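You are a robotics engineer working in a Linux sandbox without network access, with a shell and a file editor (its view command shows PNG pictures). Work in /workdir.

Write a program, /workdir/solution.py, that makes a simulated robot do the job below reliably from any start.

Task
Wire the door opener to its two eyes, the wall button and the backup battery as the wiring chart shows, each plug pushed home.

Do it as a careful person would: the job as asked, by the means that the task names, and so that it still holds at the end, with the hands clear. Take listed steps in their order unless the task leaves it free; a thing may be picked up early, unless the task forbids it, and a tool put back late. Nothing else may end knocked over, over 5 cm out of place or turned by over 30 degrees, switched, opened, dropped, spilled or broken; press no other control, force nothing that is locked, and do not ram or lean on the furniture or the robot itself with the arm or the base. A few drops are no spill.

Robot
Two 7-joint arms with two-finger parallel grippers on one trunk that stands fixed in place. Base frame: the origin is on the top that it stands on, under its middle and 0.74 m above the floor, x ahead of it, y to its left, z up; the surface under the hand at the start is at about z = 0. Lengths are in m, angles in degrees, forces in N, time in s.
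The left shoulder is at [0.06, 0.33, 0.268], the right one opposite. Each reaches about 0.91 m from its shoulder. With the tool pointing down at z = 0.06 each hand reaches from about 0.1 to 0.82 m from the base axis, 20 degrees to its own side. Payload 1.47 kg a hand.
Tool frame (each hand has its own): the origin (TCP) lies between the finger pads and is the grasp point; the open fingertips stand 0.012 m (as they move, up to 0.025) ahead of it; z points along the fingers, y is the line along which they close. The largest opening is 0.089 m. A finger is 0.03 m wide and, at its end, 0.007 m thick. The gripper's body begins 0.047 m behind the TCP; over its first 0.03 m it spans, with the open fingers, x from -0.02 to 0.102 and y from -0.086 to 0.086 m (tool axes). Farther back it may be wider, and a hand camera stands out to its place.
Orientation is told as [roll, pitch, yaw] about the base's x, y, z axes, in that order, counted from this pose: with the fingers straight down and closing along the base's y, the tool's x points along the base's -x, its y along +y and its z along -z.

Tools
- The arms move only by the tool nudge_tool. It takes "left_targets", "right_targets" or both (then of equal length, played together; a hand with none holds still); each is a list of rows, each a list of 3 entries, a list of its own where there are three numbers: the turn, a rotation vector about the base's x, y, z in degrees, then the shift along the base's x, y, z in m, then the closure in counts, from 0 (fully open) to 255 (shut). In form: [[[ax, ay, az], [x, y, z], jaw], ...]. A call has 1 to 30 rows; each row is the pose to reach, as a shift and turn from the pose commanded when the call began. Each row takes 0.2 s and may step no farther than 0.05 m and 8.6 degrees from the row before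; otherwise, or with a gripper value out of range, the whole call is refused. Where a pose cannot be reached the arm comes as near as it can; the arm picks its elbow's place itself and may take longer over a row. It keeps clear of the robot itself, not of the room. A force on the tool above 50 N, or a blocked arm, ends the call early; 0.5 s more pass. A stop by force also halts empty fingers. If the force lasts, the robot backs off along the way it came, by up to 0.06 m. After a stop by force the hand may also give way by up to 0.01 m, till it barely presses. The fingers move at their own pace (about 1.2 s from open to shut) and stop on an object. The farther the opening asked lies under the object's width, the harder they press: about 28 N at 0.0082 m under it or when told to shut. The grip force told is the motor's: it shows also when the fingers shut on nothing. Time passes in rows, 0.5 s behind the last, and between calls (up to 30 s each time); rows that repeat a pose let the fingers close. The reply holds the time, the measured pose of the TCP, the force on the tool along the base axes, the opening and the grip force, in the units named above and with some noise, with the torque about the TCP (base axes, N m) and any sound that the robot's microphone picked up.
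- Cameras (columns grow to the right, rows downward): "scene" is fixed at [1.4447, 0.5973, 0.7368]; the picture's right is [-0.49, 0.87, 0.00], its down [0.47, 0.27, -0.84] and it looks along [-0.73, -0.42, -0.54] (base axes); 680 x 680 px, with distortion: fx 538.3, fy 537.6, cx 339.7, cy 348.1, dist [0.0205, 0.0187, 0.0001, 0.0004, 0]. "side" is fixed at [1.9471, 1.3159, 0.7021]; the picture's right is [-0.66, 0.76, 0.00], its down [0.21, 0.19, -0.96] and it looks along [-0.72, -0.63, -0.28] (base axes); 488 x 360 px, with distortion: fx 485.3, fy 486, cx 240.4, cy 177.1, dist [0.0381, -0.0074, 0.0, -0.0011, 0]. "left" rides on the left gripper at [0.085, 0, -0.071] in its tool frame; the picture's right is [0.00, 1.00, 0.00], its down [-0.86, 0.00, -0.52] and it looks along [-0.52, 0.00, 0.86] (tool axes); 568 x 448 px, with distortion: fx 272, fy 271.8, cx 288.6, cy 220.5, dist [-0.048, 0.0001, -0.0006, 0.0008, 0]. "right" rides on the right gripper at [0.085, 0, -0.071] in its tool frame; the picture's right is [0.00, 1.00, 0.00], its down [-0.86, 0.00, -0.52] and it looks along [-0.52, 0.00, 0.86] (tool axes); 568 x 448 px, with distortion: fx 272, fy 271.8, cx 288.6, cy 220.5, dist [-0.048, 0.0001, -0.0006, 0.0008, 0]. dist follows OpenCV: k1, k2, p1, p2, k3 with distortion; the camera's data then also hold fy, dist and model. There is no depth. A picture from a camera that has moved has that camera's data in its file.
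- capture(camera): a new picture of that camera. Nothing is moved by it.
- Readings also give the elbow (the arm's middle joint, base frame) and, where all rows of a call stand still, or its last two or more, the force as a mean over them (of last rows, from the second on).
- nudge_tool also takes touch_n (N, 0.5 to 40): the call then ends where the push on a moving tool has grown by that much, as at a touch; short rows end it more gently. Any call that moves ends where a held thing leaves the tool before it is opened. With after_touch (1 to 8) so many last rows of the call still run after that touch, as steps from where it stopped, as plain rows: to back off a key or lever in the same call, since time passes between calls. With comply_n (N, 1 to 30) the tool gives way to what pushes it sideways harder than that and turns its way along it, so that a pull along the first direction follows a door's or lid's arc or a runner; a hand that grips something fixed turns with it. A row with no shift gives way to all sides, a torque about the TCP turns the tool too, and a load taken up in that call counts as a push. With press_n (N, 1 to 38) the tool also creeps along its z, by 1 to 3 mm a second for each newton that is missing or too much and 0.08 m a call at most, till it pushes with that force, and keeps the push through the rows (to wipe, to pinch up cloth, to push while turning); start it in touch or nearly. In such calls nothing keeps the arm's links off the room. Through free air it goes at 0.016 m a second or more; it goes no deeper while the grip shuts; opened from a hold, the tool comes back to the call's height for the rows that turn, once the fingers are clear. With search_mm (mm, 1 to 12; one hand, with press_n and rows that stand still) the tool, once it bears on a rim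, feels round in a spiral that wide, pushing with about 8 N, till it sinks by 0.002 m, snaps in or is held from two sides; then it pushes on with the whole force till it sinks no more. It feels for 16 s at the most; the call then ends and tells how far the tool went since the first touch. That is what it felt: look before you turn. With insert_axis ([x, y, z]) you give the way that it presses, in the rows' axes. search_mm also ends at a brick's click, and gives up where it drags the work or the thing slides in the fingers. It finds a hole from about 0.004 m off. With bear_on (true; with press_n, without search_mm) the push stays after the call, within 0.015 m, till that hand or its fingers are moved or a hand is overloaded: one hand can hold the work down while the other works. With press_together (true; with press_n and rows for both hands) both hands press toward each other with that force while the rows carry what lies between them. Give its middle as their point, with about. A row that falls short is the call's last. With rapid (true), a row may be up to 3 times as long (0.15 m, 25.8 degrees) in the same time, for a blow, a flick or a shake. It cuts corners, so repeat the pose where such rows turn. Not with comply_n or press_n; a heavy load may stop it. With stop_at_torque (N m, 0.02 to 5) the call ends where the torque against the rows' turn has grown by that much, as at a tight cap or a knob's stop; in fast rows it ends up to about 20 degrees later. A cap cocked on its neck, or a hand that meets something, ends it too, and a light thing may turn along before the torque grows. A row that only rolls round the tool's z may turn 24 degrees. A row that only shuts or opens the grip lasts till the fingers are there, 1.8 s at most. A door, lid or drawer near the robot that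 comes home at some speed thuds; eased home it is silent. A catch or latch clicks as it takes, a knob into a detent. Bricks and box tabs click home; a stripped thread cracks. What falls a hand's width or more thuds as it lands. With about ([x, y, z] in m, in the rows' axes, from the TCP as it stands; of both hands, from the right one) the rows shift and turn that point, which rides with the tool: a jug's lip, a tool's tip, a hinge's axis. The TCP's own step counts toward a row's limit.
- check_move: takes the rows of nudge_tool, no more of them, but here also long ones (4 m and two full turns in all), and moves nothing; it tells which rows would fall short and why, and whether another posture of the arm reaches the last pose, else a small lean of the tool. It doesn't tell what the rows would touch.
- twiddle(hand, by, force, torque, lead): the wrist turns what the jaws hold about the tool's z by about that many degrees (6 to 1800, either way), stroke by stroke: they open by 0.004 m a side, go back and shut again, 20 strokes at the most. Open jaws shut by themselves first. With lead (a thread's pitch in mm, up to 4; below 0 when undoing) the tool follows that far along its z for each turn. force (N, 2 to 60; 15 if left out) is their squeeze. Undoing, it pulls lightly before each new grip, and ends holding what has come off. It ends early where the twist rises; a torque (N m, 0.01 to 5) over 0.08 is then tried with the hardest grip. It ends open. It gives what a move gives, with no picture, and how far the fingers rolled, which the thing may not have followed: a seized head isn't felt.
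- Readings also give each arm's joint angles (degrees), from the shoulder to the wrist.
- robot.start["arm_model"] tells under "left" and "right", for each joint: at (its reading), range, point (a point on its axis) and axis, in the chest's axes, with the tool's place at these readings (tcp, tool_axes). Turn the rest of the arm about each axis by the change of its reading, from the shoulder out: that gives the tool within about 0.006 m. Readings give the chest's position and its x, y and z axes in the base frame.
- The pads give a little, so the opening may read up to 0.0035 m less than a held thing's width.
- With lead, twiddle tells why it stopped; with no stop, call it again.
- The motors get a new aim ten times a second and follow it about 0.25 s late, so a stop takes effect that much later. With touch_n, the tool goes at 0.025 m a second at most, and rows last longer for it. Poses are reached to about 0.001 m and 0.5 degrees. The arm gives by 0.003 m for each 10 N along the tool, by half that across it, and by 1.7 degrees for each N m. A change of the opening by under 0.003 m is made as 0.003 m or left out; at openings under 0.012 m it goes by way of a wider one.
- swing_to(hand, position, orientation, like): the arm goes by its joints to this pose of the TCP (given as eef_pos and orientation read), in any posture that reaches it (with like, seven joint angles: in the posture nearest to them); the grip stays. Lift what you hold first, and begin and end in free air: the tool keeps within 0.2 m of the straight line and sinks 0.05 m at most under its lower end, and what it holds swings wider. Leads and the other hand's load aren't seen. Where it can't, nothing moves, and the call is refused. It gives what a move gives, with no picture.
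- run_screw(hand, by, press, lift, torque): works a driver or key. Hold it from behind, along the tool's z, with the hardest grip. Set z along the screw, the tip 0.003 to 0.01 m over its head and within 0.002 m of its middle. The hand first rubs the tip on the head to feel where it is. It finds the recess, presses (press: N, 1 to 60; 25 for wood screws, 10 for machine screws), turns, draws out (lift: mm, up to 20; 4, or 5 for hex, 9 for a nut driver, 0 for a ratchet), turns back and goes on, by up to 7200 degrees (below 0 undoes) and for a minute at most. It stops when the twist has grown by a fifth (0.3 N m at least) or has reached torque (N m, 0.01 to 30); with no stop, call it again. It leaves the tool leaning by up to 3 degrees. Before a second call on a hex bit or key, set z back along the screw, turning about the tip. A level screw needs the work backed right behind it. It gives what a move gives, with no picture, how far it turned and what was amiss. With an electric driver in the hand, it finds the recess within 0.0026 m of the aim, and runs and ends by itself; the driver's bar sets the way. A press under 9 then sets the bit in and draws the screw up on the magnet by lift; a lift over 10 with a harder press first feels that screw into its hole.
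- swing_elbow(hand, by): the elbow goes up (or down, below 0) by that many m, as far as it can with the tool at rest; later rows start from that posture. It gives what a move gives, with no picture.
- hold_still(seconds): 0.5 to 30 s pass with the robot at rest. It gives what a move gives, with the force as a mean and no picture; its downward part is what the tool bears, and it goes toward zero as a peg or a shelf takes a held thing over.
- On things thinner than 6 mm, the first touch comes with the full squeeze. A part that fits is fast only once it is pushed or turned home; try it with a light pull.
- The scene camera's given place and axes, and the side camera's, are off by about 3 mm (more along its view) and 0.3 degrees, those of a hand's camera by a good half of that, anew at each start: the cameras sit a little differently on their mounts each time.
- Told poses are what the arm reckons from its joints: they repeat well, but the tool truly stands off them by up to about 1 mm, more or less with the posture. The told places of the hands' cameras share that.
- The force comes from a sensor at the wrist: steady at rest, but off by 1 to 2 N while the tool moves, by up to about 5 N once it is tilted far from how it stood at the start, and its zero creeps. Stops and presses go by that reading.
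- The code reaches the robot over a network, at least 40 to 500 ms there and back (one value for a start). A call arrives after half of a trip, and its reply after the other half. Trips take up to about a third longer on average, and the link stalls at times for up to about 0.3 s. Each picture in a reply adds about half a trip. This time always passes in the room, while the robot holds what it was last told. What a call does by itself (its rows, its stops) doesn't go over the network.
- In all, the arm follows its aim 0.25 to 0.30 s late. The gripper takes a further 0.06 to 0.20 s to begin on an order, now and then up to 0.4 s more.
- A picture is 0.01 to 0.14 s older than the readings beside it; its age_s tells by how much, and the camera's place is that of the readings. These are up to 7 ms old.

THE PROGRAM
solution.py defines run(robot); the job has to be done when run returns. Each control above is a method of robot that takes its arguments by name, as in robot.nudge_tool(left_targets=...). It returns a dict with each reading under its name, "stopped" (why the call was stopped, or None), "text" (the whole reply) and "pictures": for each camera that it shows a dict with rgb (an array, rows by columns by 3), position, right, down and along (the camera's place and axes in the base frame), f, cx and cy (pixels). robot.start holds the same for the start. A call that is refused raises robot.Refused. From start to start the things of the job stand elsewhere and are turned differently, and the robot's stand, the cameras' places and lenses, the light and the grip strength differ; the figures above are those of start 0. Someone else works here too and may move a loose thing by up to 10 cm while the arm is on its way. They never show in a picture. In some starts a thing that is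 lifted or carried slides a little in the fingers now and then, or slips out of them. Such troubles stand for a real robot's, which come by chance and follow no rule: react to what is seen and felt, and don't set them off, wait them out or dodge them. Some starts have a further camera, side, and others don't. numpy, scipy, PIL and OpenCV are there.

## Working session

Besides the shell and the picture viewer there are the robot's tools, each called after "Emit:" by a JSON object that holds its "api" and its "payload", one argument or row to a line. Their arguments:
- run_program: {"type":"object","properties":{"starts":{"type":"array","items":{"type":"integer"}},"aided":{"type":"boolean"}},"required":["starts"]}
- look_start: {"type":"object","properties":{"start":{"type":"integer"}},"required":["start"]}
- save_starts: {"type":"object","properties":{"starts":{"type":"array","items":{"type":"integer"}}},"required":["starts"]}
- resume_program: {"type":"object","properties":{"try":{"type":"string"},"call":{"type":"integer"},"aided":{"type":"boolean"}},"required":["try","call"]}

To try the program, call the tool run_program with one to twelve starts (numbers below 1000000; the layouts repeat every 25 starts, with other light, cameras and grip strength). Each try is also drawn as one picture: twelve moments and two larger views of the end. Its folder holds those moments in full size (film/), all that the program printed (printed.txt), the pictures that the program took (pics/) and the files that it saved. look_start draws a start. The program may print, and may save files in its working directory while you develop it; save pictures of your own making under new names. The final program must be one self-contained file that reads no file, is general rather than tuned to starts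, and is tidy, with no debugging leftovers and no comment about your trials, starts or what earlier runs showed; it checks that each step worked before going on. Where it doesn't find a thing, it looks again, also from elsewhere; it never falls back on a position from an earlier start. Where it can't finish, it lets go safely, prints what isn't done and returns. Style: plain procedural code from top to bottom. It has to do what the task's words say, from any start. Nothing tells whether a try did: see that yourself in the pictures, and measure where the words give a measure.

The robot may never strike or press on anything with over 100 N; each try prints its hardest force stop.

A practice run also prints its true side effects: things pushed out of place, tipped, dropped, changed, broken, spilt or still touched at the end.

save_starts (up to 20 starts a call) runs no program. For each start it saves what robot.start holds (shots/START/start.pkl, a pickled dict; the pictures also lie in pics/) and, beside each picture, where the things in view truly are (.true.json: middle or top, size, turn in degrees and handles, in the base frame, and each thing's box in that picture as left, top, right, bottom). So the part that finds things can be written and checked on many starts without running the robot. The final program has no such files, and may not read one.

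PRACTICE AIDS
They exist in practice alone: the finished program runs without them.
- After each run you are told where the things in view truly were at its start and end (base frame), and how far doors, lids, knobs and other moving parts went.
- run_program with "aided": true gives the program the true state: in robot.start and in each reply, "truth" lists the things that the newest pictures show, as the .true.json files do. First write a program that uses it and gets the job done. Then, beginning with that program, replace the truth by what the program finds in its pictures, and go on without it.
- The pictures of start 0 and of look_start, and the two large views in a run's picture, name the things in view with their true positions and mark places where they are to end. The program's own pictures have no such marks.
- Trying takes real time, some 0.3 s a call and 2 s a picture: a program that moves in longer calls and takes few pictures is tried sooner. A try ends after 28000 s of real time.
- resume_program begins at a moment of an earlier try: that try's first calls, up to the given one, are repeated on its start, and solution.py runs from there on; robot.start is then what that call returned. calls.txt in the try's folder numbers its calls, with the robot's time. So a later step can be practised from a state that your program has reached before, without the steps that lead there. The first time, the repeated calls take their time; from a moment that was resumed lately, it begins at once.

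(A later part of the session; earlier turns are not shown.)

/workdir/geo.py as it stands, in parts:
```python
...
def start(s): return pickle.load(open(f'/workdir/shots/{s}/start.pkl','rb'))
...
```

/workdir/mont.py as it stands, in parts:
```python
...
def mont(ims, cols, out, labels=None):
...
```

```bash
cd /workdir; ls; ls src runs; cat src/a_head.py; cat src/b_pict.py
```

```text
geo.py
kin.py
lib0.py
mont.py
pics
runs
shots
solution.py
src
start0
t1.py
t2.py
t3.py
t4.py
t5.py
t6.py
t7.py
v
runs:
003_start0
004_start0
005_start0

src:
a_head.py
b_pict.py
"""Wire the door opener: eight plugs, each picked from the table and pushed into its socket.

Everything is reckoned in the board's frame: the origin lies on the table under the middle of
the opener's front, x runs along that front, y points out of it and z is up. A plug's frame has
its origin in the middle of the shoulder that seats on the socket and y toward the cable, so a
plug that is home stands unturned at its socket. A pose is a pair (position, rotation matrix).
"""
import itertools

import cv2
import numpy as np
from scipy import ndimage
from scipy.spatial.transform import Rotation

# ---------------------------------------------------------------- the things of the job

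# Sockets: place along the front and kind of connector.
SOCKETS = {
    "receiver eye": (-0.281, "jack"),
    "wall button": (-0.188, "modular"),
    "opener BUTTON": (-0.081, "modular"),
    "opener RECEIVER": (-0.027, "jack"),
    "opener SENDER": (0.027, "jack"),
    "opener BATTERY": (0.081, "barrel"),
    "backup battery": (0.188, "barrel"),
    "sender eye": (0.281, "jack"),
}
# The wiring chart.
CHART = {
    "orange": ("opener SENDER", "sender eye"),
    "red": ("opener BATTERY", "backup battery"),
    "yellow": ("opener BUTTON", "wall button"),
    "green": ("opener RECEIVER", "receiver eye"),
}
SOCKET_Z = 0.050
TIP_LENGTH = {"jack": 0.014, "barrel": 0.010, "modular": 0.013}
HOLE = {"jack": (0.0040, 0.0040), "barrel": (0.0060, 0.0060), "modular": (0.0125, 0.0085)}
HUES = {"red": (-25, 11), "orange": (11, 38), "yellow": (38, 78), "green": (90, 170)}
PLUG_HALF = 0.0075
PLUG_LENGTH = 0.040
CABLE_LENGTH = 0.34

# The board and what stands on it, as boxes (x0, x1, y0, y1, z0, z1).
BOXES = np.array([
    (-0.330, 0.330, -0.180, 0.000, 0.000, 0.012),    # board
    (-0.125, 0.125, -0.160, 0.000, 0.012, 0.132),    # opener
    (-0.100, 0.100, -0.085, -0.015, 0.132, 0.162),   # lamp
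    (0.143, 0.233, -0.070, 0.000, 0.012, 0.112),     # battery
    (-0.223, -0.153, -0.040, 0.002, 0.012, 0.132),   # wall button
    (0.254, 0.308, -0.045, 0.004, 0.012, 0.120),     # sender eye
    (-0.308, -0.254, -0.045, 0.004, 0.012, 0.120),   # receiver eye
])

# ---------------------------------------------------------------- the hand

TOOL_DOWN = np.diag([-1.0, 1.0, -1.0])
FULL_OPENING = 0.0888
FINGER_HALF = 0.015
FINGER_TIP = 0.0245
# Edges of an open finger as the hand's camera sees them (tool frame), with the finger to their right.
FINGER_EDGES = np.array([
    [(0.0147, 0.0466, 0.0114), (0.0147, 0.0502, 0.0114)],
    [(0.0147, 0.0514, 0.0100), (0.0147, 0.0514, -0.0030)],
    [(-0.0120, 0.0444, 0.0114), (0.0110, 0.0444, 0.0114)],
    [(-0.0147, 0.0444, -0.0220), (-0.0147, 0.0444, 0.0080)],
])

STATE = {}


# ---------------------------------------------------------------- geometry

def turn(axis, degrees):
    return Rotation.from_euler(axis, degrees, degrees=True).as_matrix()


def unit(vectors):
    return vectors / (np.linalg.norm(vectors, axis=-1, keepdims=True) + 1e-12)


def wrap(degrees):
    return (degrees + 180.0) % 360.0 - 180.0


def place(pose, points):
    return np.asarray(points) @ pose[1].T + pose[0]


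def chain(outer, inner):
    return place(outer, inner[0]), outer[1] @ inner[1]


def inverse(pose):
    return -pose[1].T @ pose[0], pose[1].T


def shifted(pose, shift):
    return pose[0] + shift, pose[1]


def posed(numbers):
    """The pose of (x, y, z, yaw, pitch, roll); a positive pitch raises a plug's cable end."""
    return np.array(numbers[:3], float), turn("ZXY", numbers[3:6])


def angles(rotation):
    return Rotation.from_matrix(rotation).as_euler("ZXY", degrees=True)


def corners(box):
    return np.array(list(itertools.product(box[0:2], box[2:4], box[4:6])))


def grid(*axes):
    return np.stack(np.meshgrid(*axes, indexing="ij"), -1).astype(float)


def socket_point(name):
    return np.array([SOCKETS[name][0], 0.0, SOCKET_Z])


# ---------------------------------------------------------------- pictures

def make_view(picture):
    """A picture with its camera, white-balanced and split into brightness and the leads' colours."""
    rgb = picture["rgb"].astype(np.float32)
    some = rgb[::4, ::4].reshape(-1, 3)
    top = some.max(1)
    plain = some[(top > 60) & (top < 245) & (top - some.min(1) < 0.3 * top)]
    if len(plain) > 200:
        rgb /= np.median(plain / plain.mean(1, keepdims=True), 0)
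    hue, saturation, value = cv2.split(cv2.cvtColor(cv2.GaussianBlur(rgb, (0, 0), 0.6), cv2.COLOR_RGB2HSV))
    hue = (hue + 60) % 360 - 60
    glare = np.clip((picture["rgb"][..., 0].astype(np.float32) - 240) / 15, 0, 1)
    hue = np.where((hue > 0) & (hue < 80), hue * (1 - 0.14 * glare), hue)
    chroma = saturation * value
    axes = np.array([picture["right"], picture["down"], picture["along"]], float)
    view = {
        "camera": (np.array(picture["position"], float), Rotation.from_matrix(axes.T).as_matrix()),
        "focal": np.array([picture["f"], picture.get("fy", picture["f"])]),
        "centre": np.array([picture["cx"], picture["cy"]]),
        "dist": np.array(picture.get("dist", np.zeros(5)), float),
        "grey": rgb.mean(2),
        "cork": ((hue > 26) & (hue < 44) & (saturation > 0.22) & (saturation < 0.62)).astype(np.float32),
        "open": np.ones(hue.shape, np.float32),
        "chroma": {},
        "mask": {},
    }
    view["rgb"] = picture["rgb"]  # DBG
    for colour, (low, high) in HUES.items():
        view["chroma"][colour] = chroma * ((hue > low) & (hue <= high))
        view["mask"][colour] = np.clip((view["chroma"][colour] / (value + 25) - 0.14) / 0.14, 0, 1)
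    return view


def project(view, points):
    """Pixels of the points; those out of the lens's field land far outside the picture."""
    local = (np.asarray(points, float) - view["camera"][0]) @ view["camera"][1]
    depth = np.maximum(local[..., 2], 1e-3)
    x, y = local[..., 0] / depth, local[..., 1] / depth
    k1, k2, p1, p2, k3 = view["dist"][:5]
    r2 = np.minimum(x * x + y * y, 3.0)
    scale = 1 + r2 * (k1 + r2 * (k2 + r2 * k3))
    near = r2 < 3.0
    u = x * scale + near * (2 * p1 * x * y + p2 * (r2 + 2 * x * x))
    v = y * scale + near * (2 * p2 * x * y + p1 * (r2 + 2 * y * y))
    pixels = np.stack([u, v], -1) * view["focal"] + view["centre"]
    return np.where(local[..., 2:] > 1e-3, np.clip(pixels, -4000, 4000), -4000.0)


def sample(image, pixels):
    flat = pixels.reshape(-1, 2)
    values = ndimage.map_coordinates(image, [flat[:, 1], flat[:, 0]], order=1, cval=0.0)
    return values.reshape(pixels.shape[:-1])


def cast(view, points, height):
    """Where the camera's rays through the points meet the level plane at that height."""
    eye = view["camera"][0]
    return eye + (points - eye) * ((height - eye[2]) / (points[..., 2:] - eye[2]))


def fill_hull(image, pixels, value):
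    hull = cv2.convexHull(np.round(pixels * 16).astype(np.int32))
    cv2.fillConvexPoly(image, hull, value, cv2.LINE_8, 4)


def hide_hand(view, tool, opening):
    """Mark the part of a hand camera's picture that the hand itself covers."""
    tip = FINGER_TIP - 0.013 * (opening / FULL_OPENING) ** 3
    half = opening / 2
    parts = [corners((-0.017, 0.017, half - 0.001, half + 0.010, tip - 0.040, tip + 0.002)),
             corners((-0.017, 0.012, half - 0.001, half + 0.017, tip - 0.045, tip - 0.009)),
             np.vstack([corners((-0.015, 0.015, half, half + 0.020, tip - 0.050, tip - 0.033)),
                        corners((-0.012, 0.012, half, half + 0.055, tip - 0.085, tip - 0.062))])]
    for part, side in itertools.product(parts, (1, -1)):
        fill_hull(view["open"], project(view, place(tool, part * (1, side, 1))), 0)
    body = project(view, place(tool, (0.033, 0.0, -0.044)))[1]
    view["open"][int(body) - 8:] = 0


def find_edges(image, pixels, normals, reach):
    """Along each normal, the offset in pixels and the height of the nearest strong fall in the image."""
    steps = np.arange(-reach - 1.0, reach + 1.01, 0.5)
    profile = sample(image, pixels[:, None] + steps[:, None] * normals[:, None])
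    fall = -ndimage.gaussian_filter1d(profile, 1.6, axis=1, order=1, mode="nearest")
    best = np.argmax((fall * np.exp(-0.5 * (steps / reach) ** 2))[:, 2:-2], 1) + 2
    rows = np.arange(len(pixels))
    best = np.clip(best + np.argmax([fall[rows, best + k] for k in (-1, 0, 1)], 0) - 1, 1, len(steps) - 2)
    before, peak, after = (fall[rows, best + k] for k in (-1, 0, 1))
    bend = np.minimum(before - 2 * peak + after, -1e-6)
    return steps[best] + 0.5 * np.clip(0.5 * (before - after) / bend, -1, 1), peak


def robust_step(misses, guess, prior, spread, weights, scale):
    """One Gauss-Newton step on the weighted misses (pixels), held toward the prior by its spread."""
    now = misses(guess)
    slopes = np.stack([(misses(guess + step) - now) / 0.01 for step in np.diag(spread * 0.01)], 1)
    weights = weights / (1 + (now / scale) ** 2) ** 2
    normal = slopes.T @ (slopes * weights[:, None]) + np.eye(len(guess))
    pull = slopes.T @ (weights * now) + (guess - prior) / spread
    return guess - np.linalg.solve(normal, pull) * spread


def mount_shift(views):
    """How far the hand's camera sits from its told place (tool frame), judged by the open fingers."""
    view = dict(views[0], camera=chain(inverse(views[0]["tool"]), views[0]["camera"]))
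    bright = np.sort([v["grey"] / np.median(v["grey"]) for v in views], 0)[-1]
    dark = -np.sqrt(cv2.GaussianBlur(bright, (0, 0), 0.7))
    points, normals = [], []
    for (first, last), side in itertools.product(FINGER_EDGES, (1, -1)):
        line = np.linspace(first, last, 8) * (1, side, 1)
        along = unit(np.diff(project(view, line[[0, -1]]), axis=0))[0]
        points.append(line)
        normals.append(np.tile(side * np.array([along[1], -along[0]]), (8, 1)))
    points, normals = np.vstack(points), np.vstack(normals)
    shift = np.zeros(3)
    for reach in (10, 8, 5, 3, 2):
        pixels = project(view, points - shift)
        offsets, falls = find_edges(dark, pixels, normals, reach)
        edges = pixels + offsets[:, None] * normals
        for _ in range(3):
            shift = robust_step(lambda s: ((project(view, points - s) - edges) * normals).sum(1), shift,
                                np.zeros(3), np.full(3, 0.002), np.clip(falls / 0.02, 0, 1), 0.6 * reach)
    STATE["dbg"] = (((project(view, points - shift) - edges) * normals).sum(1), falls)  # DBG
    return shift
```

```bash
cd /workdir; cat geo.py mont.py kin.py lib0.py t7.py; cat solution.py
```

```text
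import numpy as np, cv2, pickle, json
from scipy.spatial.transform import Rotation as Rot
def cam_R(p): return np.array([p['right'],p['down'],p['along']],float)
def Kof(p): return np.array([[p['f'],0,p['cx']],[0,p['fy'],p['cy']],[0,0,1.]])
def project(p,X):
    X=np.asarray(X,float); q=(X-np.array(p['position']))@cam_R(p).T
    x=q[...,0]/q[...,2]; y=q[...,1]/q[...,2]; k1,k2,p1,p2,k3=p['dist']
    r2=x*x+y*y; s=1+r2*(k1+r2*(k2+r2*k3))
    return np.stack([p['f']*(x*s+2*p1*x*y+p2*(r2+2*x*x))+p['cx'],p['fy']*(y*s+p1*(r2+2*y*y)+2*p2*x*y)+p['cy']],-1)
def rays(p,uv):
    uv=np.asarray(uv,float).reshape(-1,1,2)
    n=cv2.undistortPointsIter(uv,Kof(p),np.array(p['dist'],float),None,None,(3,20,1e-8)).reshape(-1,2)
    d=np.c_[n,np.ones(len(n))]@cam_R(p)
    return d/np.linalg.norm(d,axis=1,keepdims=True)
def hit(p,uv,axis,val):
    d=rays(p,uv); o=np.array(p['position']); t=(val-o[axis])/d[:,axis]
    return o+d*t[:,None]
def tri(obs):
    A=np.zeros((3,3));b=np.zeros(3)
    for p,uv in obs:
        d=rays(p,uv)[0];M=np.eye(3)-np.outer(d,d);A+=M;b+=M@np.array(p['position'])
    return np.linalg.solve(A,b)
def start(s): return pickle.load(open(f'/workdir/shots/{s}/start.pkl','rb'))
def loadpic(path):
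    p=json.load(open(path[:-4]+'.json')); p['rgb']=cv2.imread(path)[:,:,::-1].copy()
    for k in ['position','right','down','along','dist']: p[k]=np.array(p[k],float)
    return p
def warp(p,o,u,v,nu,nv):
    a,b=np.meshgrid(np.arange(nu),np.arange(nv))
    X=np.array(o)+a[...,None]*np.array(u)+b[...,None]*np.array(v)
    m=project(p,X).astype(np.float32)
    return cv2.remap(p['rgb'],m[...,0],m[...,1],cv2.INTER_CUBIC)
import sys, cv2, numpy as np
def mont(ims, cols, out, labels=None):
    h=max(i.shape[0] for i in ims); w=max(i.shape[1] for i in ims)
    rows=(len(ims)+cols-1)//cols
    M=np.zeros((rows*h,cols*w,3),np.uint8)
    for k,i in enumerate(ims):
        if i.ndim==2: i=cv2.cvtColor(i,cv2.COLOR_GRAY2BGR)
        M[k//cols*h:k//cols*h+i.shape[0],k%cols*w:k%cols*w+i.shape[1]]=i
        if labels is not None: cv2.putText(M,str(labels[k]),(k%cols*w+5,k//cols*h+18),0,0.6,(255,0,255),2)
    cv2.imwrite(out,M)
import numpy as np
from scipy.spatial.transform import Rotation as Rot
R0=np.diag([-1.,1.,-1.])
def rv(v): return Rot.from_rotvec(v).as_matrix()
def model(st,hand):
    m=st['arm_model'][hand]; c=np.array(st['chest position'])
    return dict(at=np.radians(m['at']),lim=np.radians(m['range']),pt=np.array(m['point'])+c,ax=np.array(m['axis']),tcp=np.array(m['tcp'])+c,R=np.array(m['tool_axes']).T)
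def rod(a,t):
    K=np.array([[0,-a[2],a[1]],[a[2],0,-a[0]],[-a[1],a[0],0]])
    return np.eye(3)+np.sin(t)*K+(1-np.cos(t))*K@K
def fk(m,q):
    R=np.eye(3);t=np.zeros(3);P=[];A=[]
    for i in range(7):
        P.append(R@m['pt'][i]+t);A.append(R@m['ax'][i])
        r=rod(m['ax'][i],q[i]-m['at'][i]); t=t+R@(m['pt'][i]-r@m['pt'][i]); R=R@r
    return R@m['tcp']+t,R@m['R'],np.array(P),np.array(A)
def ik(m,p,R,q,it=80):
    q=np.array(q,float)
    for k in range(it):
        pp,RR,P,A=fk(m,q)
        e=np.r_[p-pp,0.3*Rot.from_matrix(R@RR.T).as_rotvec()]
        if np.linalg.norm(e)<2e-4: break
        J=np.r_[np.cross(A,pp-P).T,0.3*A.T]
        d=J.T@np.linalg.solve(J@J.T+1e-4*np.eye(6),e)
        d*=min(1,0.25/np.abs(d).max())
        q=np.clip(q+d,m['lim'][:,0]+.03,m['lim'][:,1]-.03)
    return q,np.linalg.norm(e)
def hand_R(yaw,tilt,roll):
    return rv([0,0,np.radians(yaw)])@rv([0,np.radians(-roll),0])@rv([np.radians(-tilt),0,0])@rv([0,0,-np.pi/2])@R0
import numpy as np, cv2, time, pickle
from scipy.spatial.transform import Rotation as Rot
R0=np.diag([-1.,1.,-1.])
def rv(v): return Rot.from_rotvec(v).as_matrix()
def hand_R(yaw,tilt,roll):
    return rv([0,0,np.radians(yaw)])@rv([0,np.radians(-roll),0])@rv([np.radians(-tilt),0,0])@rv([0,0,-np.pi/2])@R0
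def rpy(R): return Rot.from_matrix(R@R0).as_euler('xyz',degrees=True).tolist()
S={'jaw':{'left':0,'right':0}}
def note(r,tag=''):
    S['r']=r
    print(tag,'t',r['time'],'stop',r['stopped'],'pics',list(r.get('pictures',{})), r['left_eef_pos'],r['left_orientation'],'F',r['left_contact_force'],'w',r['left_gripper_width'],r['left_gripper_force'],r['left_joint angles'])
    return r
def pose(h):
    r=S['r']; return np.array(r[h+'_eef_pos']),Rot.from_euler('xyz',r[h+'_orientation'],degrees=True).as_matrix()@R0
def move(robot,h,p,R=None,jaw=None,step=0.04,**kw):
    p0,Rc=pose(h)
    if R is None:R=Rc
    if jaw is not None:S['jaw'][h]=jaw
    w=Rot.from_matrix(R@Rc.T).as_rotvec(degrees=True); d=np.array(p)-p0
    n=int(max(1,np.ceil(np.linalg.norm(d)/step),np.ceil(np.linalg.norm(w)/7)))
    rows=[[(w*k/n).tolist(),(d*k/n).tolist(),S['jaw'][h]] for k in range(1,n+1)]
    return note(robot.nudge_tool(**{h+'_targets':rows},**kw),'move')
def swing(robot,h,p,R,like=None):
    kw={} if like is None else {'like':like}
    return note(robot.swing_to(hand=h,position=list(map(float,p)),orientation=rpy(R),**kw),'swing')
def brief(r):
    keep=[l for l in r['text'].split('\n') if not l.startswith(('right','left_','chest','time','left joints'))]
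    if keep: print('     ',keep, r['left_ft_torque'])
_note=note
def note(r,tag=''):
    _note(r,tag);brief(r);return r
def truth(robot,cam='left'):
    r=robot.capture(camera=cam)
    return r['truth']
def fine(robot,p,R=None,**kw):
    move(robot,'left',p,R,**kw)
    return move(robot,'left',p,R)
TH=17
def pick(robot,c,yaw,L):
    a=np.radians(yaw); f=np.array([np.sin(a),-np.cos(a),0])
    sh=np.r_[c,0]+f*(0.04-L/2)
    R=hand_R(yaw,TH,0); p=sh-f*0.024
    move(robot,'left',p+[0,0,0.075],R,jaw=165)
    robot.capture(camera='left')
    fine(robot,p+[0,0,0.036],R)
    r=move(robot,'left',p+[0,0,0.022],R,touch_n=3,step=0.002)
    q,_=pose('left')
    move(robot,'left',q+[0,0,0.002],R)
    robot.capture(camera='left')
    move(robot,'left',pose('left')[0],R,jaw=255)
    robot.capture(camera='left')
    z=pose('left')[0][2]
    move(robot,'left',p+[0,0,0.071],R)
    robot.capture(camera='left')
    return z-0.0075
import pickle,sys
exec(open('src/a_head.py').read()+open('src/b_pict.py').read())
np.set_printoptions(precision=2,suppress=True,linewidth=200)
S=[];Rs=[]
for s in range(25):
    d=pickle.load(open(f'shots/{s}/start.pkl','rb'))
    for h in ('left','right'):
        v=make_view(d['pictures'][h]); v['tool']=(np.array(d[h+'_eef_pos']),turn('xyz',d[h+'_orientation'])@TOOL_DOWN)
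        sh=mount_shift([v]); r,f=STATE['dbg']
        S.append(sh*1e3); Rs.append(np.median(r.reshape(8,8),1))
        if s<6: print(s,h,sh*1e3,Rs[-1],np.median(f.reshape(8,8),1)*100)
S=np.array(S);Rs=np.array(Rs)
for k in (0,1): print(S[k::2].mean(0),S[k::2].std(0),np.median(Rs[k::2],0),np.median(abs(Rs[k::2]-np.median(Rs[k::2],0)),0)*1.5)
import numpy as np, cv2, time, pickle
from scipy.spatial.transform import Rotation as Rot
R0=np.diag([-1.,1.,-1.])
def rv(v): return Rot.from_rotvec(v).as_matrix()
def hand_R(yaw,tilt,roll):
    return rv([0,0,np.radians(yaw)])@rv([0,np.radians(-roll),0])@rv([np.radians(-tilt),0,0])@rv([0,0,-np.pi/2])@R0
def rpy(R): return Rot.from_matrix(R@R0).as_euler('xyz',degrees=True).tolist()
S={'jaw':{'left':0,'right':0}}
def note(r,tag=''):
    S['r']=r
    print(tag,'t',r['time'],'stop',r['stopped'],'pics',list(r.get('pictures',{})), r['left_eef_pos'],r['left_orientation'],'F',r['left_contact_force'],'w',r['left_gripper_width'],r['left_gripper_force'],r['left_joint angles'])
    return r
def pose(h):
    r=S['r']; return np.array(r[h+'_eef_pos']),Rot.from_euler('xyz',r[h+'_orientation'],degrees=True).as_matrix()@R0
def move(robot,h,p,R=None,jaw=None,step=0.04,**kw):
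    p0,Rc=pose(h)
    if R is None:R=Rc
    if jaw is not None:S['jaw'][h]=jaw
    w=Rot.from_matrix(R@Rc.T).as_rotvec(degrees=True); d=np.array(p)-p0
    n=int(max(1,np.ceil(np.linalg.norm(d)/step),np.ceil(np.linalg.norm(w)/7)))
    rows=[[(w*k/n).tolist(),(d*k/n).tolist(),S['jaw'][h]] for k in range(1,n+1)]
    return note(robot.nudge_tool(**{h+'_targets':rows},**kw),'move')
def swing(robot,h,p,R,like=None):
    kw={} if like is None else {'like':like}
    return note(robot.swing_to(hand=h,position=list(map(float,p)),orientation=rpy(R),**kw),'swing')
def brief(r):
    keep=[l for l in r['text'].split('\n') if not l.startswith(('right','left_','chest','time','left joints'))]
    if keep: print('     ',keep, r['left_ft_torque'])
_note=note
def note(r,tag=''):
    _note(r,tag);brief(r);return r
def truth(robot,cam='left'):
    r=robot.capture(camera=cam)
    return r['truth']
def fine(robot,p,R=None,**kw):
    move(robot,'left',p,R,**kw)
    return move(robot,'left',p,R)
TH=17
def pick(robot,c,yaw,L):
    a=np.radians(yaw); f=np.array([np.sin(a),-np.cos(a),0])
    sh=np.r_[c,0]+f*(0.04-L/2)
    R=hand_R(yaw,TH,0); p=sh-f*0.024
    move(robot,'left',p+[0,0,0.075],R,jaw=165)
    robot.capture(camera='left')
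    fine(robot,p+[0,0,0.036],R)
    r=move(robot,'left',p+[0,0,0.022],R,touch_n=3,step=0.002)
    q,_=pose('left')
    move(robot,'left',q+[0,0,0.002],R)
    robot.capture(camera='left')
    move(robot,'left',pose('left')[0],R,jaw=255)
    robot.capture(camera='left')
    z=pose('left')[0][2]
    move(robot,'left',p+[0,0,0.071],R)
    robot.capture(camera='left')
    return z-0.0075
def note(r,tag=''):
    S['r']=r
    if tag!='move' or r['stopped']:
        print(tag,r['time'],(r['stopped'] or '')[:60],r['left_eef_pos'],r['left_orientation'],r['left_contact_force'],r['left_gripper_width'])
        keep=[l for l in r['text'].split('\n') if not l.startswith(('right','left_','chest','time','left joints','stopped in'))]
        if keep: print('     ',keep, [k for k in r if k not in robot_keys])
    return r
robot_keys=set()
def run(robot):
    robot_keys.update(robot.start)
    note(robot.start)
    swing(robot,'right',[0.35,-0.25,0.40],R0)
    swing(robot,'left',[0.45,0.28,0.15],hand_R(0,15,0),like=[-1,20,12,124,31,36,76])
    for c,yaw,L,sx in (((0.439,0.235),-7,0.053,0.378),((0.631,0.272),5,0.050,0.754),((0.363,0.300),31,0.054,0.539)):
        h=pick(robot,c,yaw,L)
        tip=L-0.04
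        p=np.array([sx,0.154+tip+0.024,0.050+h]); R=hand_R(0,TH,0)
        move(robot,'left',p+[0,0.03,0.02],R)
        for dx,dz in ((0,0),(1,0),(1.7,0),(2.4,0),(-1.7,0),(0,1.5),(0,2.3),(0,-1.5),(0,-2.3),(3.2,1.5)):
            q=p+[dx/1e3,0,dz/1e3]
            move(robot,'left',q+[0,0.016,0],R)
            move(robot,'left',q+[0,0.010,0],R)
            move(robot,'left',q+[0,0.004,0],R)
            print('aim',dx,dz,'is',((pose('left')[0]-p)*1e3).round(1))
            r=robot.nudge_tool(left_targets=[[[0,0,0],[0,-0.002*k,0],255] for k in range(1,8)],touch_n=6); S['r']=r
            print('    ->',((pose('left')[0]-p)*1e3).round(1),r['left_contact_force'],(r['stopped'] or '')[:20],'snap' in r['text'])
            if dx<3: move(robot,'left',pose('left')[0]+[0,0.016,0],step=0.008)
        robot.capture(camera='left')
        r=note(robot.nudge_tool(left_targets=[[[0,0,0],[0,0,0],255]]*3,press_n=25,search_mm=5,insert_axis=[0,-1,0]),'search')
        print('    ->',((pose('left')[0]-p)*1e3).round(1))
        robot.capture(camera='left')
        r=note(robot.nudge_tool(left_targets=[[[0,0,0],[0,0,0],255]]*10,press_n=30,insert_axis=[0,-1,0]),'press')
        note(robot.hold_still(seconds=0.5),'hold')
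        for k in range(3): note(robot.nudge_tool(left_targets=[[[0,0,0],[0,0.001,0],255]]*3),'pull')
        print([(t['name'][0],t['centre'],t['yaw'],t['tilt']) for t in truth(robot) if 'plug' in t['name'] and t['centre'][2]>0.02])
        q,_=pose('left')
        note(move(robot,'left',q,jaw=175),'open')
        note(move(robot,'left',q+[0,0.01,0.08]),'up')
```

View /workdir/start0/pics/000_scene.png

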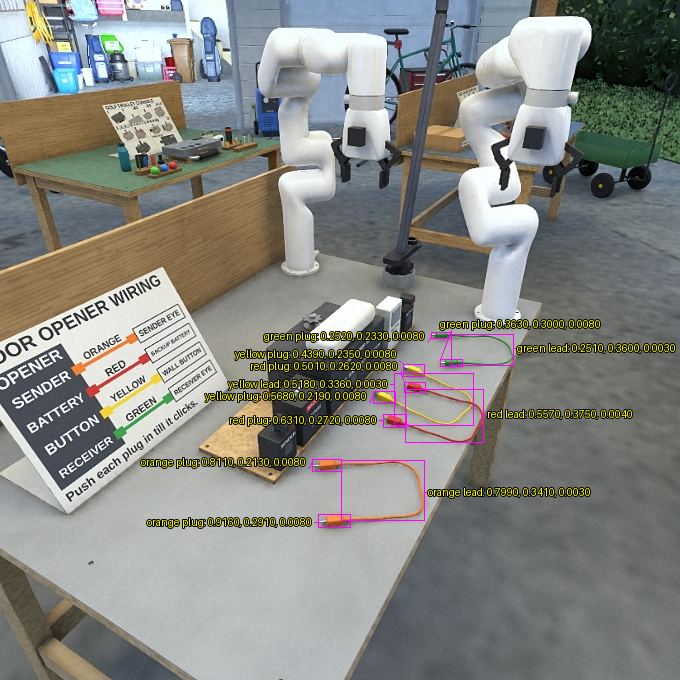

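```bash
cd /workdir; python -c "
from mont import mont; import cv2
fs=['003_start0/pics/011','003_start0/pics/019','004_start0/pics/005','004_start0/pics/011','004_start0/pics/015','004_start0/pics/020','004_start0/pics/024','004_start0/pics/041','004_start0/pics/044']
mont([cv2.imread('runs/'+f+'_left.png') for f in fs],3,'v/a.png',fs)"; python t7.py
```

```text
0 left [-0.89  1.18  0.7 ] [-0.08  0.64 -0.43 -0.03 -0.63  0.22  0.04 -0.39] [9.38 2.51 8.47 8.62 8.45 2.21 6.2  7.94]
0 right [-0.32  0.29  3.26] [ 0.08  0.63 -0.26 -0.4  -0.49 -0.31  0.1   0.02] [8.57 7.52 8.53 7.28 7.55 4.95 7.6  9.66]
1 left [-3.22  1.8   3.84] [ 0.34  0.15 -0.87 -0.41 -0.31  0.2  -0.17 -0.57] [10.98  0.64  7.24  6.9   6.46  2.19  3.77 12.56]
1 right [ 0.95 -1.34 -1.26] [-0.01  0.55 -0.47 -0.67 -0.71 -0.21 -0.12 -0.51] [9.16 6.82 9.85 4.86 5.71 6.05 9.32 3.89]
2 left [0.78 0.54 1.75] [ 0.11  0.37 -0.58 -0.12 -0.45 -0.17 -0.05  0.06] [ 8.36 11.72  7.72 11.86  8.48  8.82  5.1   9.45]
2 right [ 0.49 -2.14 -0.49] [ 0.16  0.23 -0.33 -0.34 -0.31 -0.34 -0.05 -0.02] [7.99 6.77 7.86 6.49 7.12 4.88 7.68 8.89]
3 left [-1.87  1.26  0.35] [-0.1   0.54 -0.76  1.26 -0.56 -0.   -0.09 -0.15] [ 9.85  8.52  7.46  1.42  7.24 10.18  5.02 11.63]
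3 right [-1.95 -0.33 -1.07] [ 0.01  0.68 -0.82 -0.68 -0.59 -0.22 -0.15 -0.51] [ 9.65  9.38 10.02  9.15  8.95  6.49  9.52 12.55]
4 left [-3.4   1.44  3.  ] [ 0.29  0.12 -0.66 -0.18 -0.32 -0.21 -0.03  0.09] [ 9.97  7.47  8.49 10.12  8.28  2.81  6.3   8.69]
4 right [-2.13  0.5   0.62] [ 0.43  0.07 -0.37 -0.56 -0.18 -0.54 -0.18 -0.03] [7.83 8.16 8.82 7.46 7.83 6.09 8.01 9.38]
5 left [-2.01  1.51  2.16] [ 0.    0.35 -0.24 -0.22 -0.53  0.04  0.09 -0.15] [11.5   5.22 10.62  6.34  9.89 10.84  7.14  7.85]
5 right [-2.66  1.09  1.98] [-0.02  0.73 -0.39 -0.3  -0.57 -0.09 -0.04 -0.24] [8.13 7.29 6.97 8.08 6.77 5.89 7.96 8.76]
[-1.97  0.5   1.57] [1.51 0.95 1.9 ] [ 0.2   0.21 -0.66 -0.37 -0.4  -0.18 -0.08 -0.15] [0.27 0.23 0.34 0.41 0.17 0.26 0.09 0.18]
[-1.44 -0.62  1.04] [1.49 0.91 1.79] [ 0.28  0.2  -0.47 -0.5  -0.34 -0.4  -0.14 -0.13] [0.23 0.29 0.23 0.26 0.2  0.22 0.18 0.16]
```

View /workdir/v/a.png

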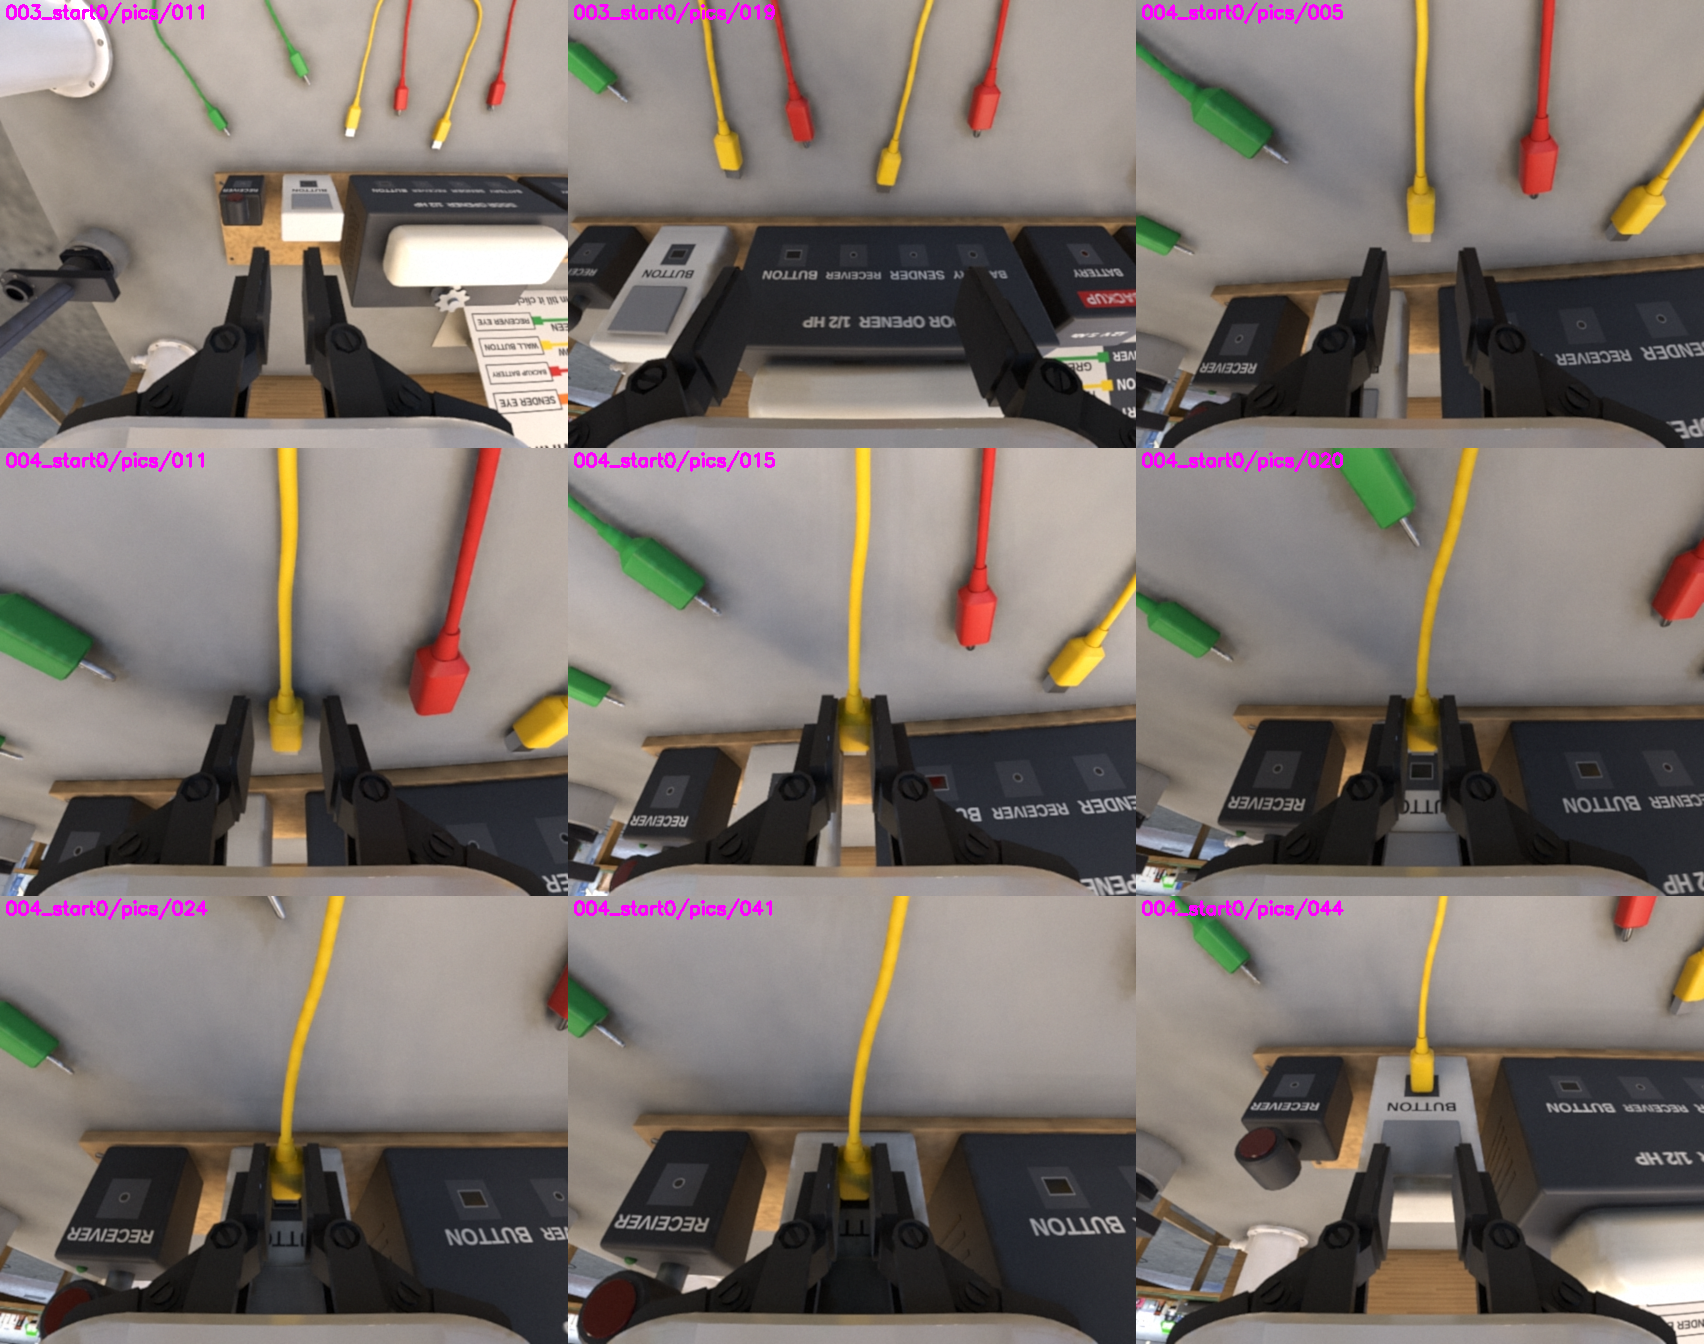

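```bash
cd /workdir; python -c "
from mont import mont; import cv2
fs=[(s,h) for s in (0,9,13) for h in ('left','right')]+[(2,'left'),(12,'right'),(17,'right')]
mont([cv2.imread(f'shots/{s}/pics/000_{h}.png') for s,h in fs],3,'v/a.png',fs)
import pickle
for s in range(25):
    d=pickle.load(open(f'shots/{s}/start.pkl','rb')); print(s,d['left_eef_pos'],d['left_orientation'],d['right_eef_pos'],d['right_orientation'],list(d['pictures']))
print(d['arm_model']['left'])
"
```

```text
0 [0.3064, 0.3914, 0.431] [0.0, 0.0, 0.0] [0.3182, 0.029, 0.4004] [0.0, 0.1, 0.0] ['scene', 'right', 'left', 'side']
1 [0.3881, 0.4286, 0.4604] [-0.1, 0.0, -0.1] [0.3411, -0.415, 0.4361] [0.0, 0.0, 0.0] ['scene', 'right', 'left', 'side']
2 [0.3326, 0.322, 0.4157] [0.0, 0.1, 0.0] [0.3915, 0.0169, 0.3869] [0.1, 0.0, 0.0] ['scene', 'right', 'left', 'side']
3 [0.3921, 0.4564, 0.3802] [0.0, 0.0, 0.0] [0.3912, 0.0175, 0.376] [0.1, 0.0, -0.1] ['scene', 'right', 'left', 'side']
4 [0.3702, 0.3583, 0.4306] [0.0, 0.0, 0.0] [0.3203, 0.0118, 0.4409] [0.0, 0.0, 0.0] ['scene', 'right', 'left', 'side']
5 [0.2757, 0.2781, 0.4568] [0.0, 0.0, 0.0] [0.3877, 0.0537, 0.3579] [0.0, 0.0, 0.0] ['scene', 'right', 'left', 'side']
6 [0.3524, 0.4951, 0.3766] [0.0, 0.0, 0.1] [0.3195, 0.0168, 0.4643] [0.0, 0.0, 0.1] ['scene', 'right', 'left', 'side']
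7 [0.4039, 0.462, 0.4558] [-0.1, 0.0, -0.1] [0.319, 0.0255, 0.4159] [0.0, 0.0, 0.1] ['scene', 'right', 'left', 'side']
8 [0.3869, 0.4632, 0.3919] [0.0, -0.1, 0.0] [0.3897, 0.0417, 0.3583] [0.0, 0.0, -0.1] ['scene', 'right', 'left', 'side']
9 [0.3261, 0.3865, 0.3803] [0.0, 0.0, 0.0] [0.4625, 0.0187, 0.363] [0.0, 0.0, 0.0] ['scene', 'right', 'left', 'side']
10 [0.3401, 0.4759, 0.4516] [0.0, 0.0, 0.0] [0.3198, 0.0238, 0.4143] [0.1, 0.0, 0.0] ['scene', 'right', 'left', 'side']
11 [0.3222, 0.3328, 0.4218] [0.0, 0.0, 0.0] [0.3191, 0.0343, 0.3867] [0.0, 0.0, -0.1] ['scene', 'right', 'left', 'side']
12 [0.3517, 0.3507, 0.3827] [0.0, 0.0, -0.1] [0.3208, 0.0143, 0.4447] [-0.2, 0.0, 0.0] ['scene', 'right', 'left', 'side']
13 [0.3564, 0.1628, 0.3911] [0.0, 0.0, 0.1] [0.37, -0.1275, 0.3618] [0.1, 0.0, 0.0] ['scene', 'right', 'left', 'side']
14 [0.2779, 0.2763, 0.4198] [0.0, 0.0, -0.1] [0.3208, -0.0025, 0.4597] [0.0, 0.1, 0.0] ['scene', 'right', 'left', 'side']
15 [0.3237, 0.331, 0.4371] [0.0, 0.0, 0.0] [0.32, -0.0018, 0.4653] [0.1, 0.1, 0.0] ['scene', 'right', 'left', 'side']
16 [0.3242, 0.4013, 0.414] [0.0, 0.0, 0.0] [0.3914, 0.0177, 0.4266] [0.0, 0.0, 0.0] ['scene', 'right', 'left', 'side']
17 [0.3883, 0.4246, 0.4525] [0.0, 0.0, 0.0] [0.3914, -0.0055, 0.4097] [-0.1, 0.0, 0.0] ['scene', 'right', 'left', 'side']
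18 [0.4216, 0.4242, 0.3777] [0.0, 0.0, 0.0] [0.3902, 0.0279, 0.3813] [0.0, 0.0, 0.0] ['scene', 'right', 'left', 'side']
19 [0.3648, 0.4105, 0.4238] [0.0, 0.0, 0.0] [0.3205, 0.0031, 0.4548] [0.0, 0.0, 0.0] ['scene', 'right', 'left', 'side']
20 [0.3504, 0.3907, 0.4216] [0.0, 0.0, 0.0] [0.4631, -0.0069, 0.3736] [-0.1, 0.0, 0.0] ['scene', 'right', 'left', 'side']
21 [0.3589, 0.4604, 0.4142] [0.0, 0.0, 0.0] [0.3193, 0.0225, 0.4605] [0.0, 0.0, 0.0] ['scene', 'right', 'left', 'side']
22 [0.3974, 0.4614, 0.3745] [0.0, 0.0, 0.0] [0.387, 0.0598, 0.3363] [-0.1, 0.1, 0.0] ['scene', 'right', 'left', 'side']
23 [0.4091, 0.4635, 0.3703] [0.0, 0.0, 0.0] [0.3912, 0.0213, 0.3959] [0.1, -0.1, 0.0] ['scene', 'right', 'left', 'side']
24 [0.3506, 0.4794, 0.4393] [0.1, 0.0, 0.0] [0.3177, 0.0419, 0.4022] [-0.1, 0.0, 0.0] ['scene', 'right', 'left', 'side']
{'at': [-58.92, -27.57, 21.09, 105.67, 9.69, 100.07, 141.72], 'range': [[-175.0, 175.0], [-116.0, 118.0], [-175.0, 175.0], [-3.0, 181.0], [-175.0, 175.0], [-95.0, 178.0], [-175.0, 175.0]], 'point': [[0.06, 0.33, 0.0], [0.06, 0.33, 0.0], [-0.01, 0.2139, 0.2598], [0.0286, 0.2413, 0.2824], [0.2907, 0.4317, 0.418], [0.2907, 0.4317, 0.418], [0.3504, 0.4789, 0.3211]], 'axis': [[0.0, 0.0, -1.0], [-0.8565, 0.5162, 0.0], [0.2389, 0.3963, -0.8865], [-0.6344, 0.7549, 0.1666], [-0.7724, -0.6102, -0.1762], [-0.62, 0.7846, 0.0009], [-0.0006, -0.0016, 1.0]], 'slides': [False, False, False, False, False, False, False], 'tcp': [0.3505, 0.4792, 0.1713], 'tool_axes': [[-1.0, -0.0006, -0.0006], [-0.0006, 1.0, 0.0016], [0.0006, 0.0016, -1.0]]}
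```

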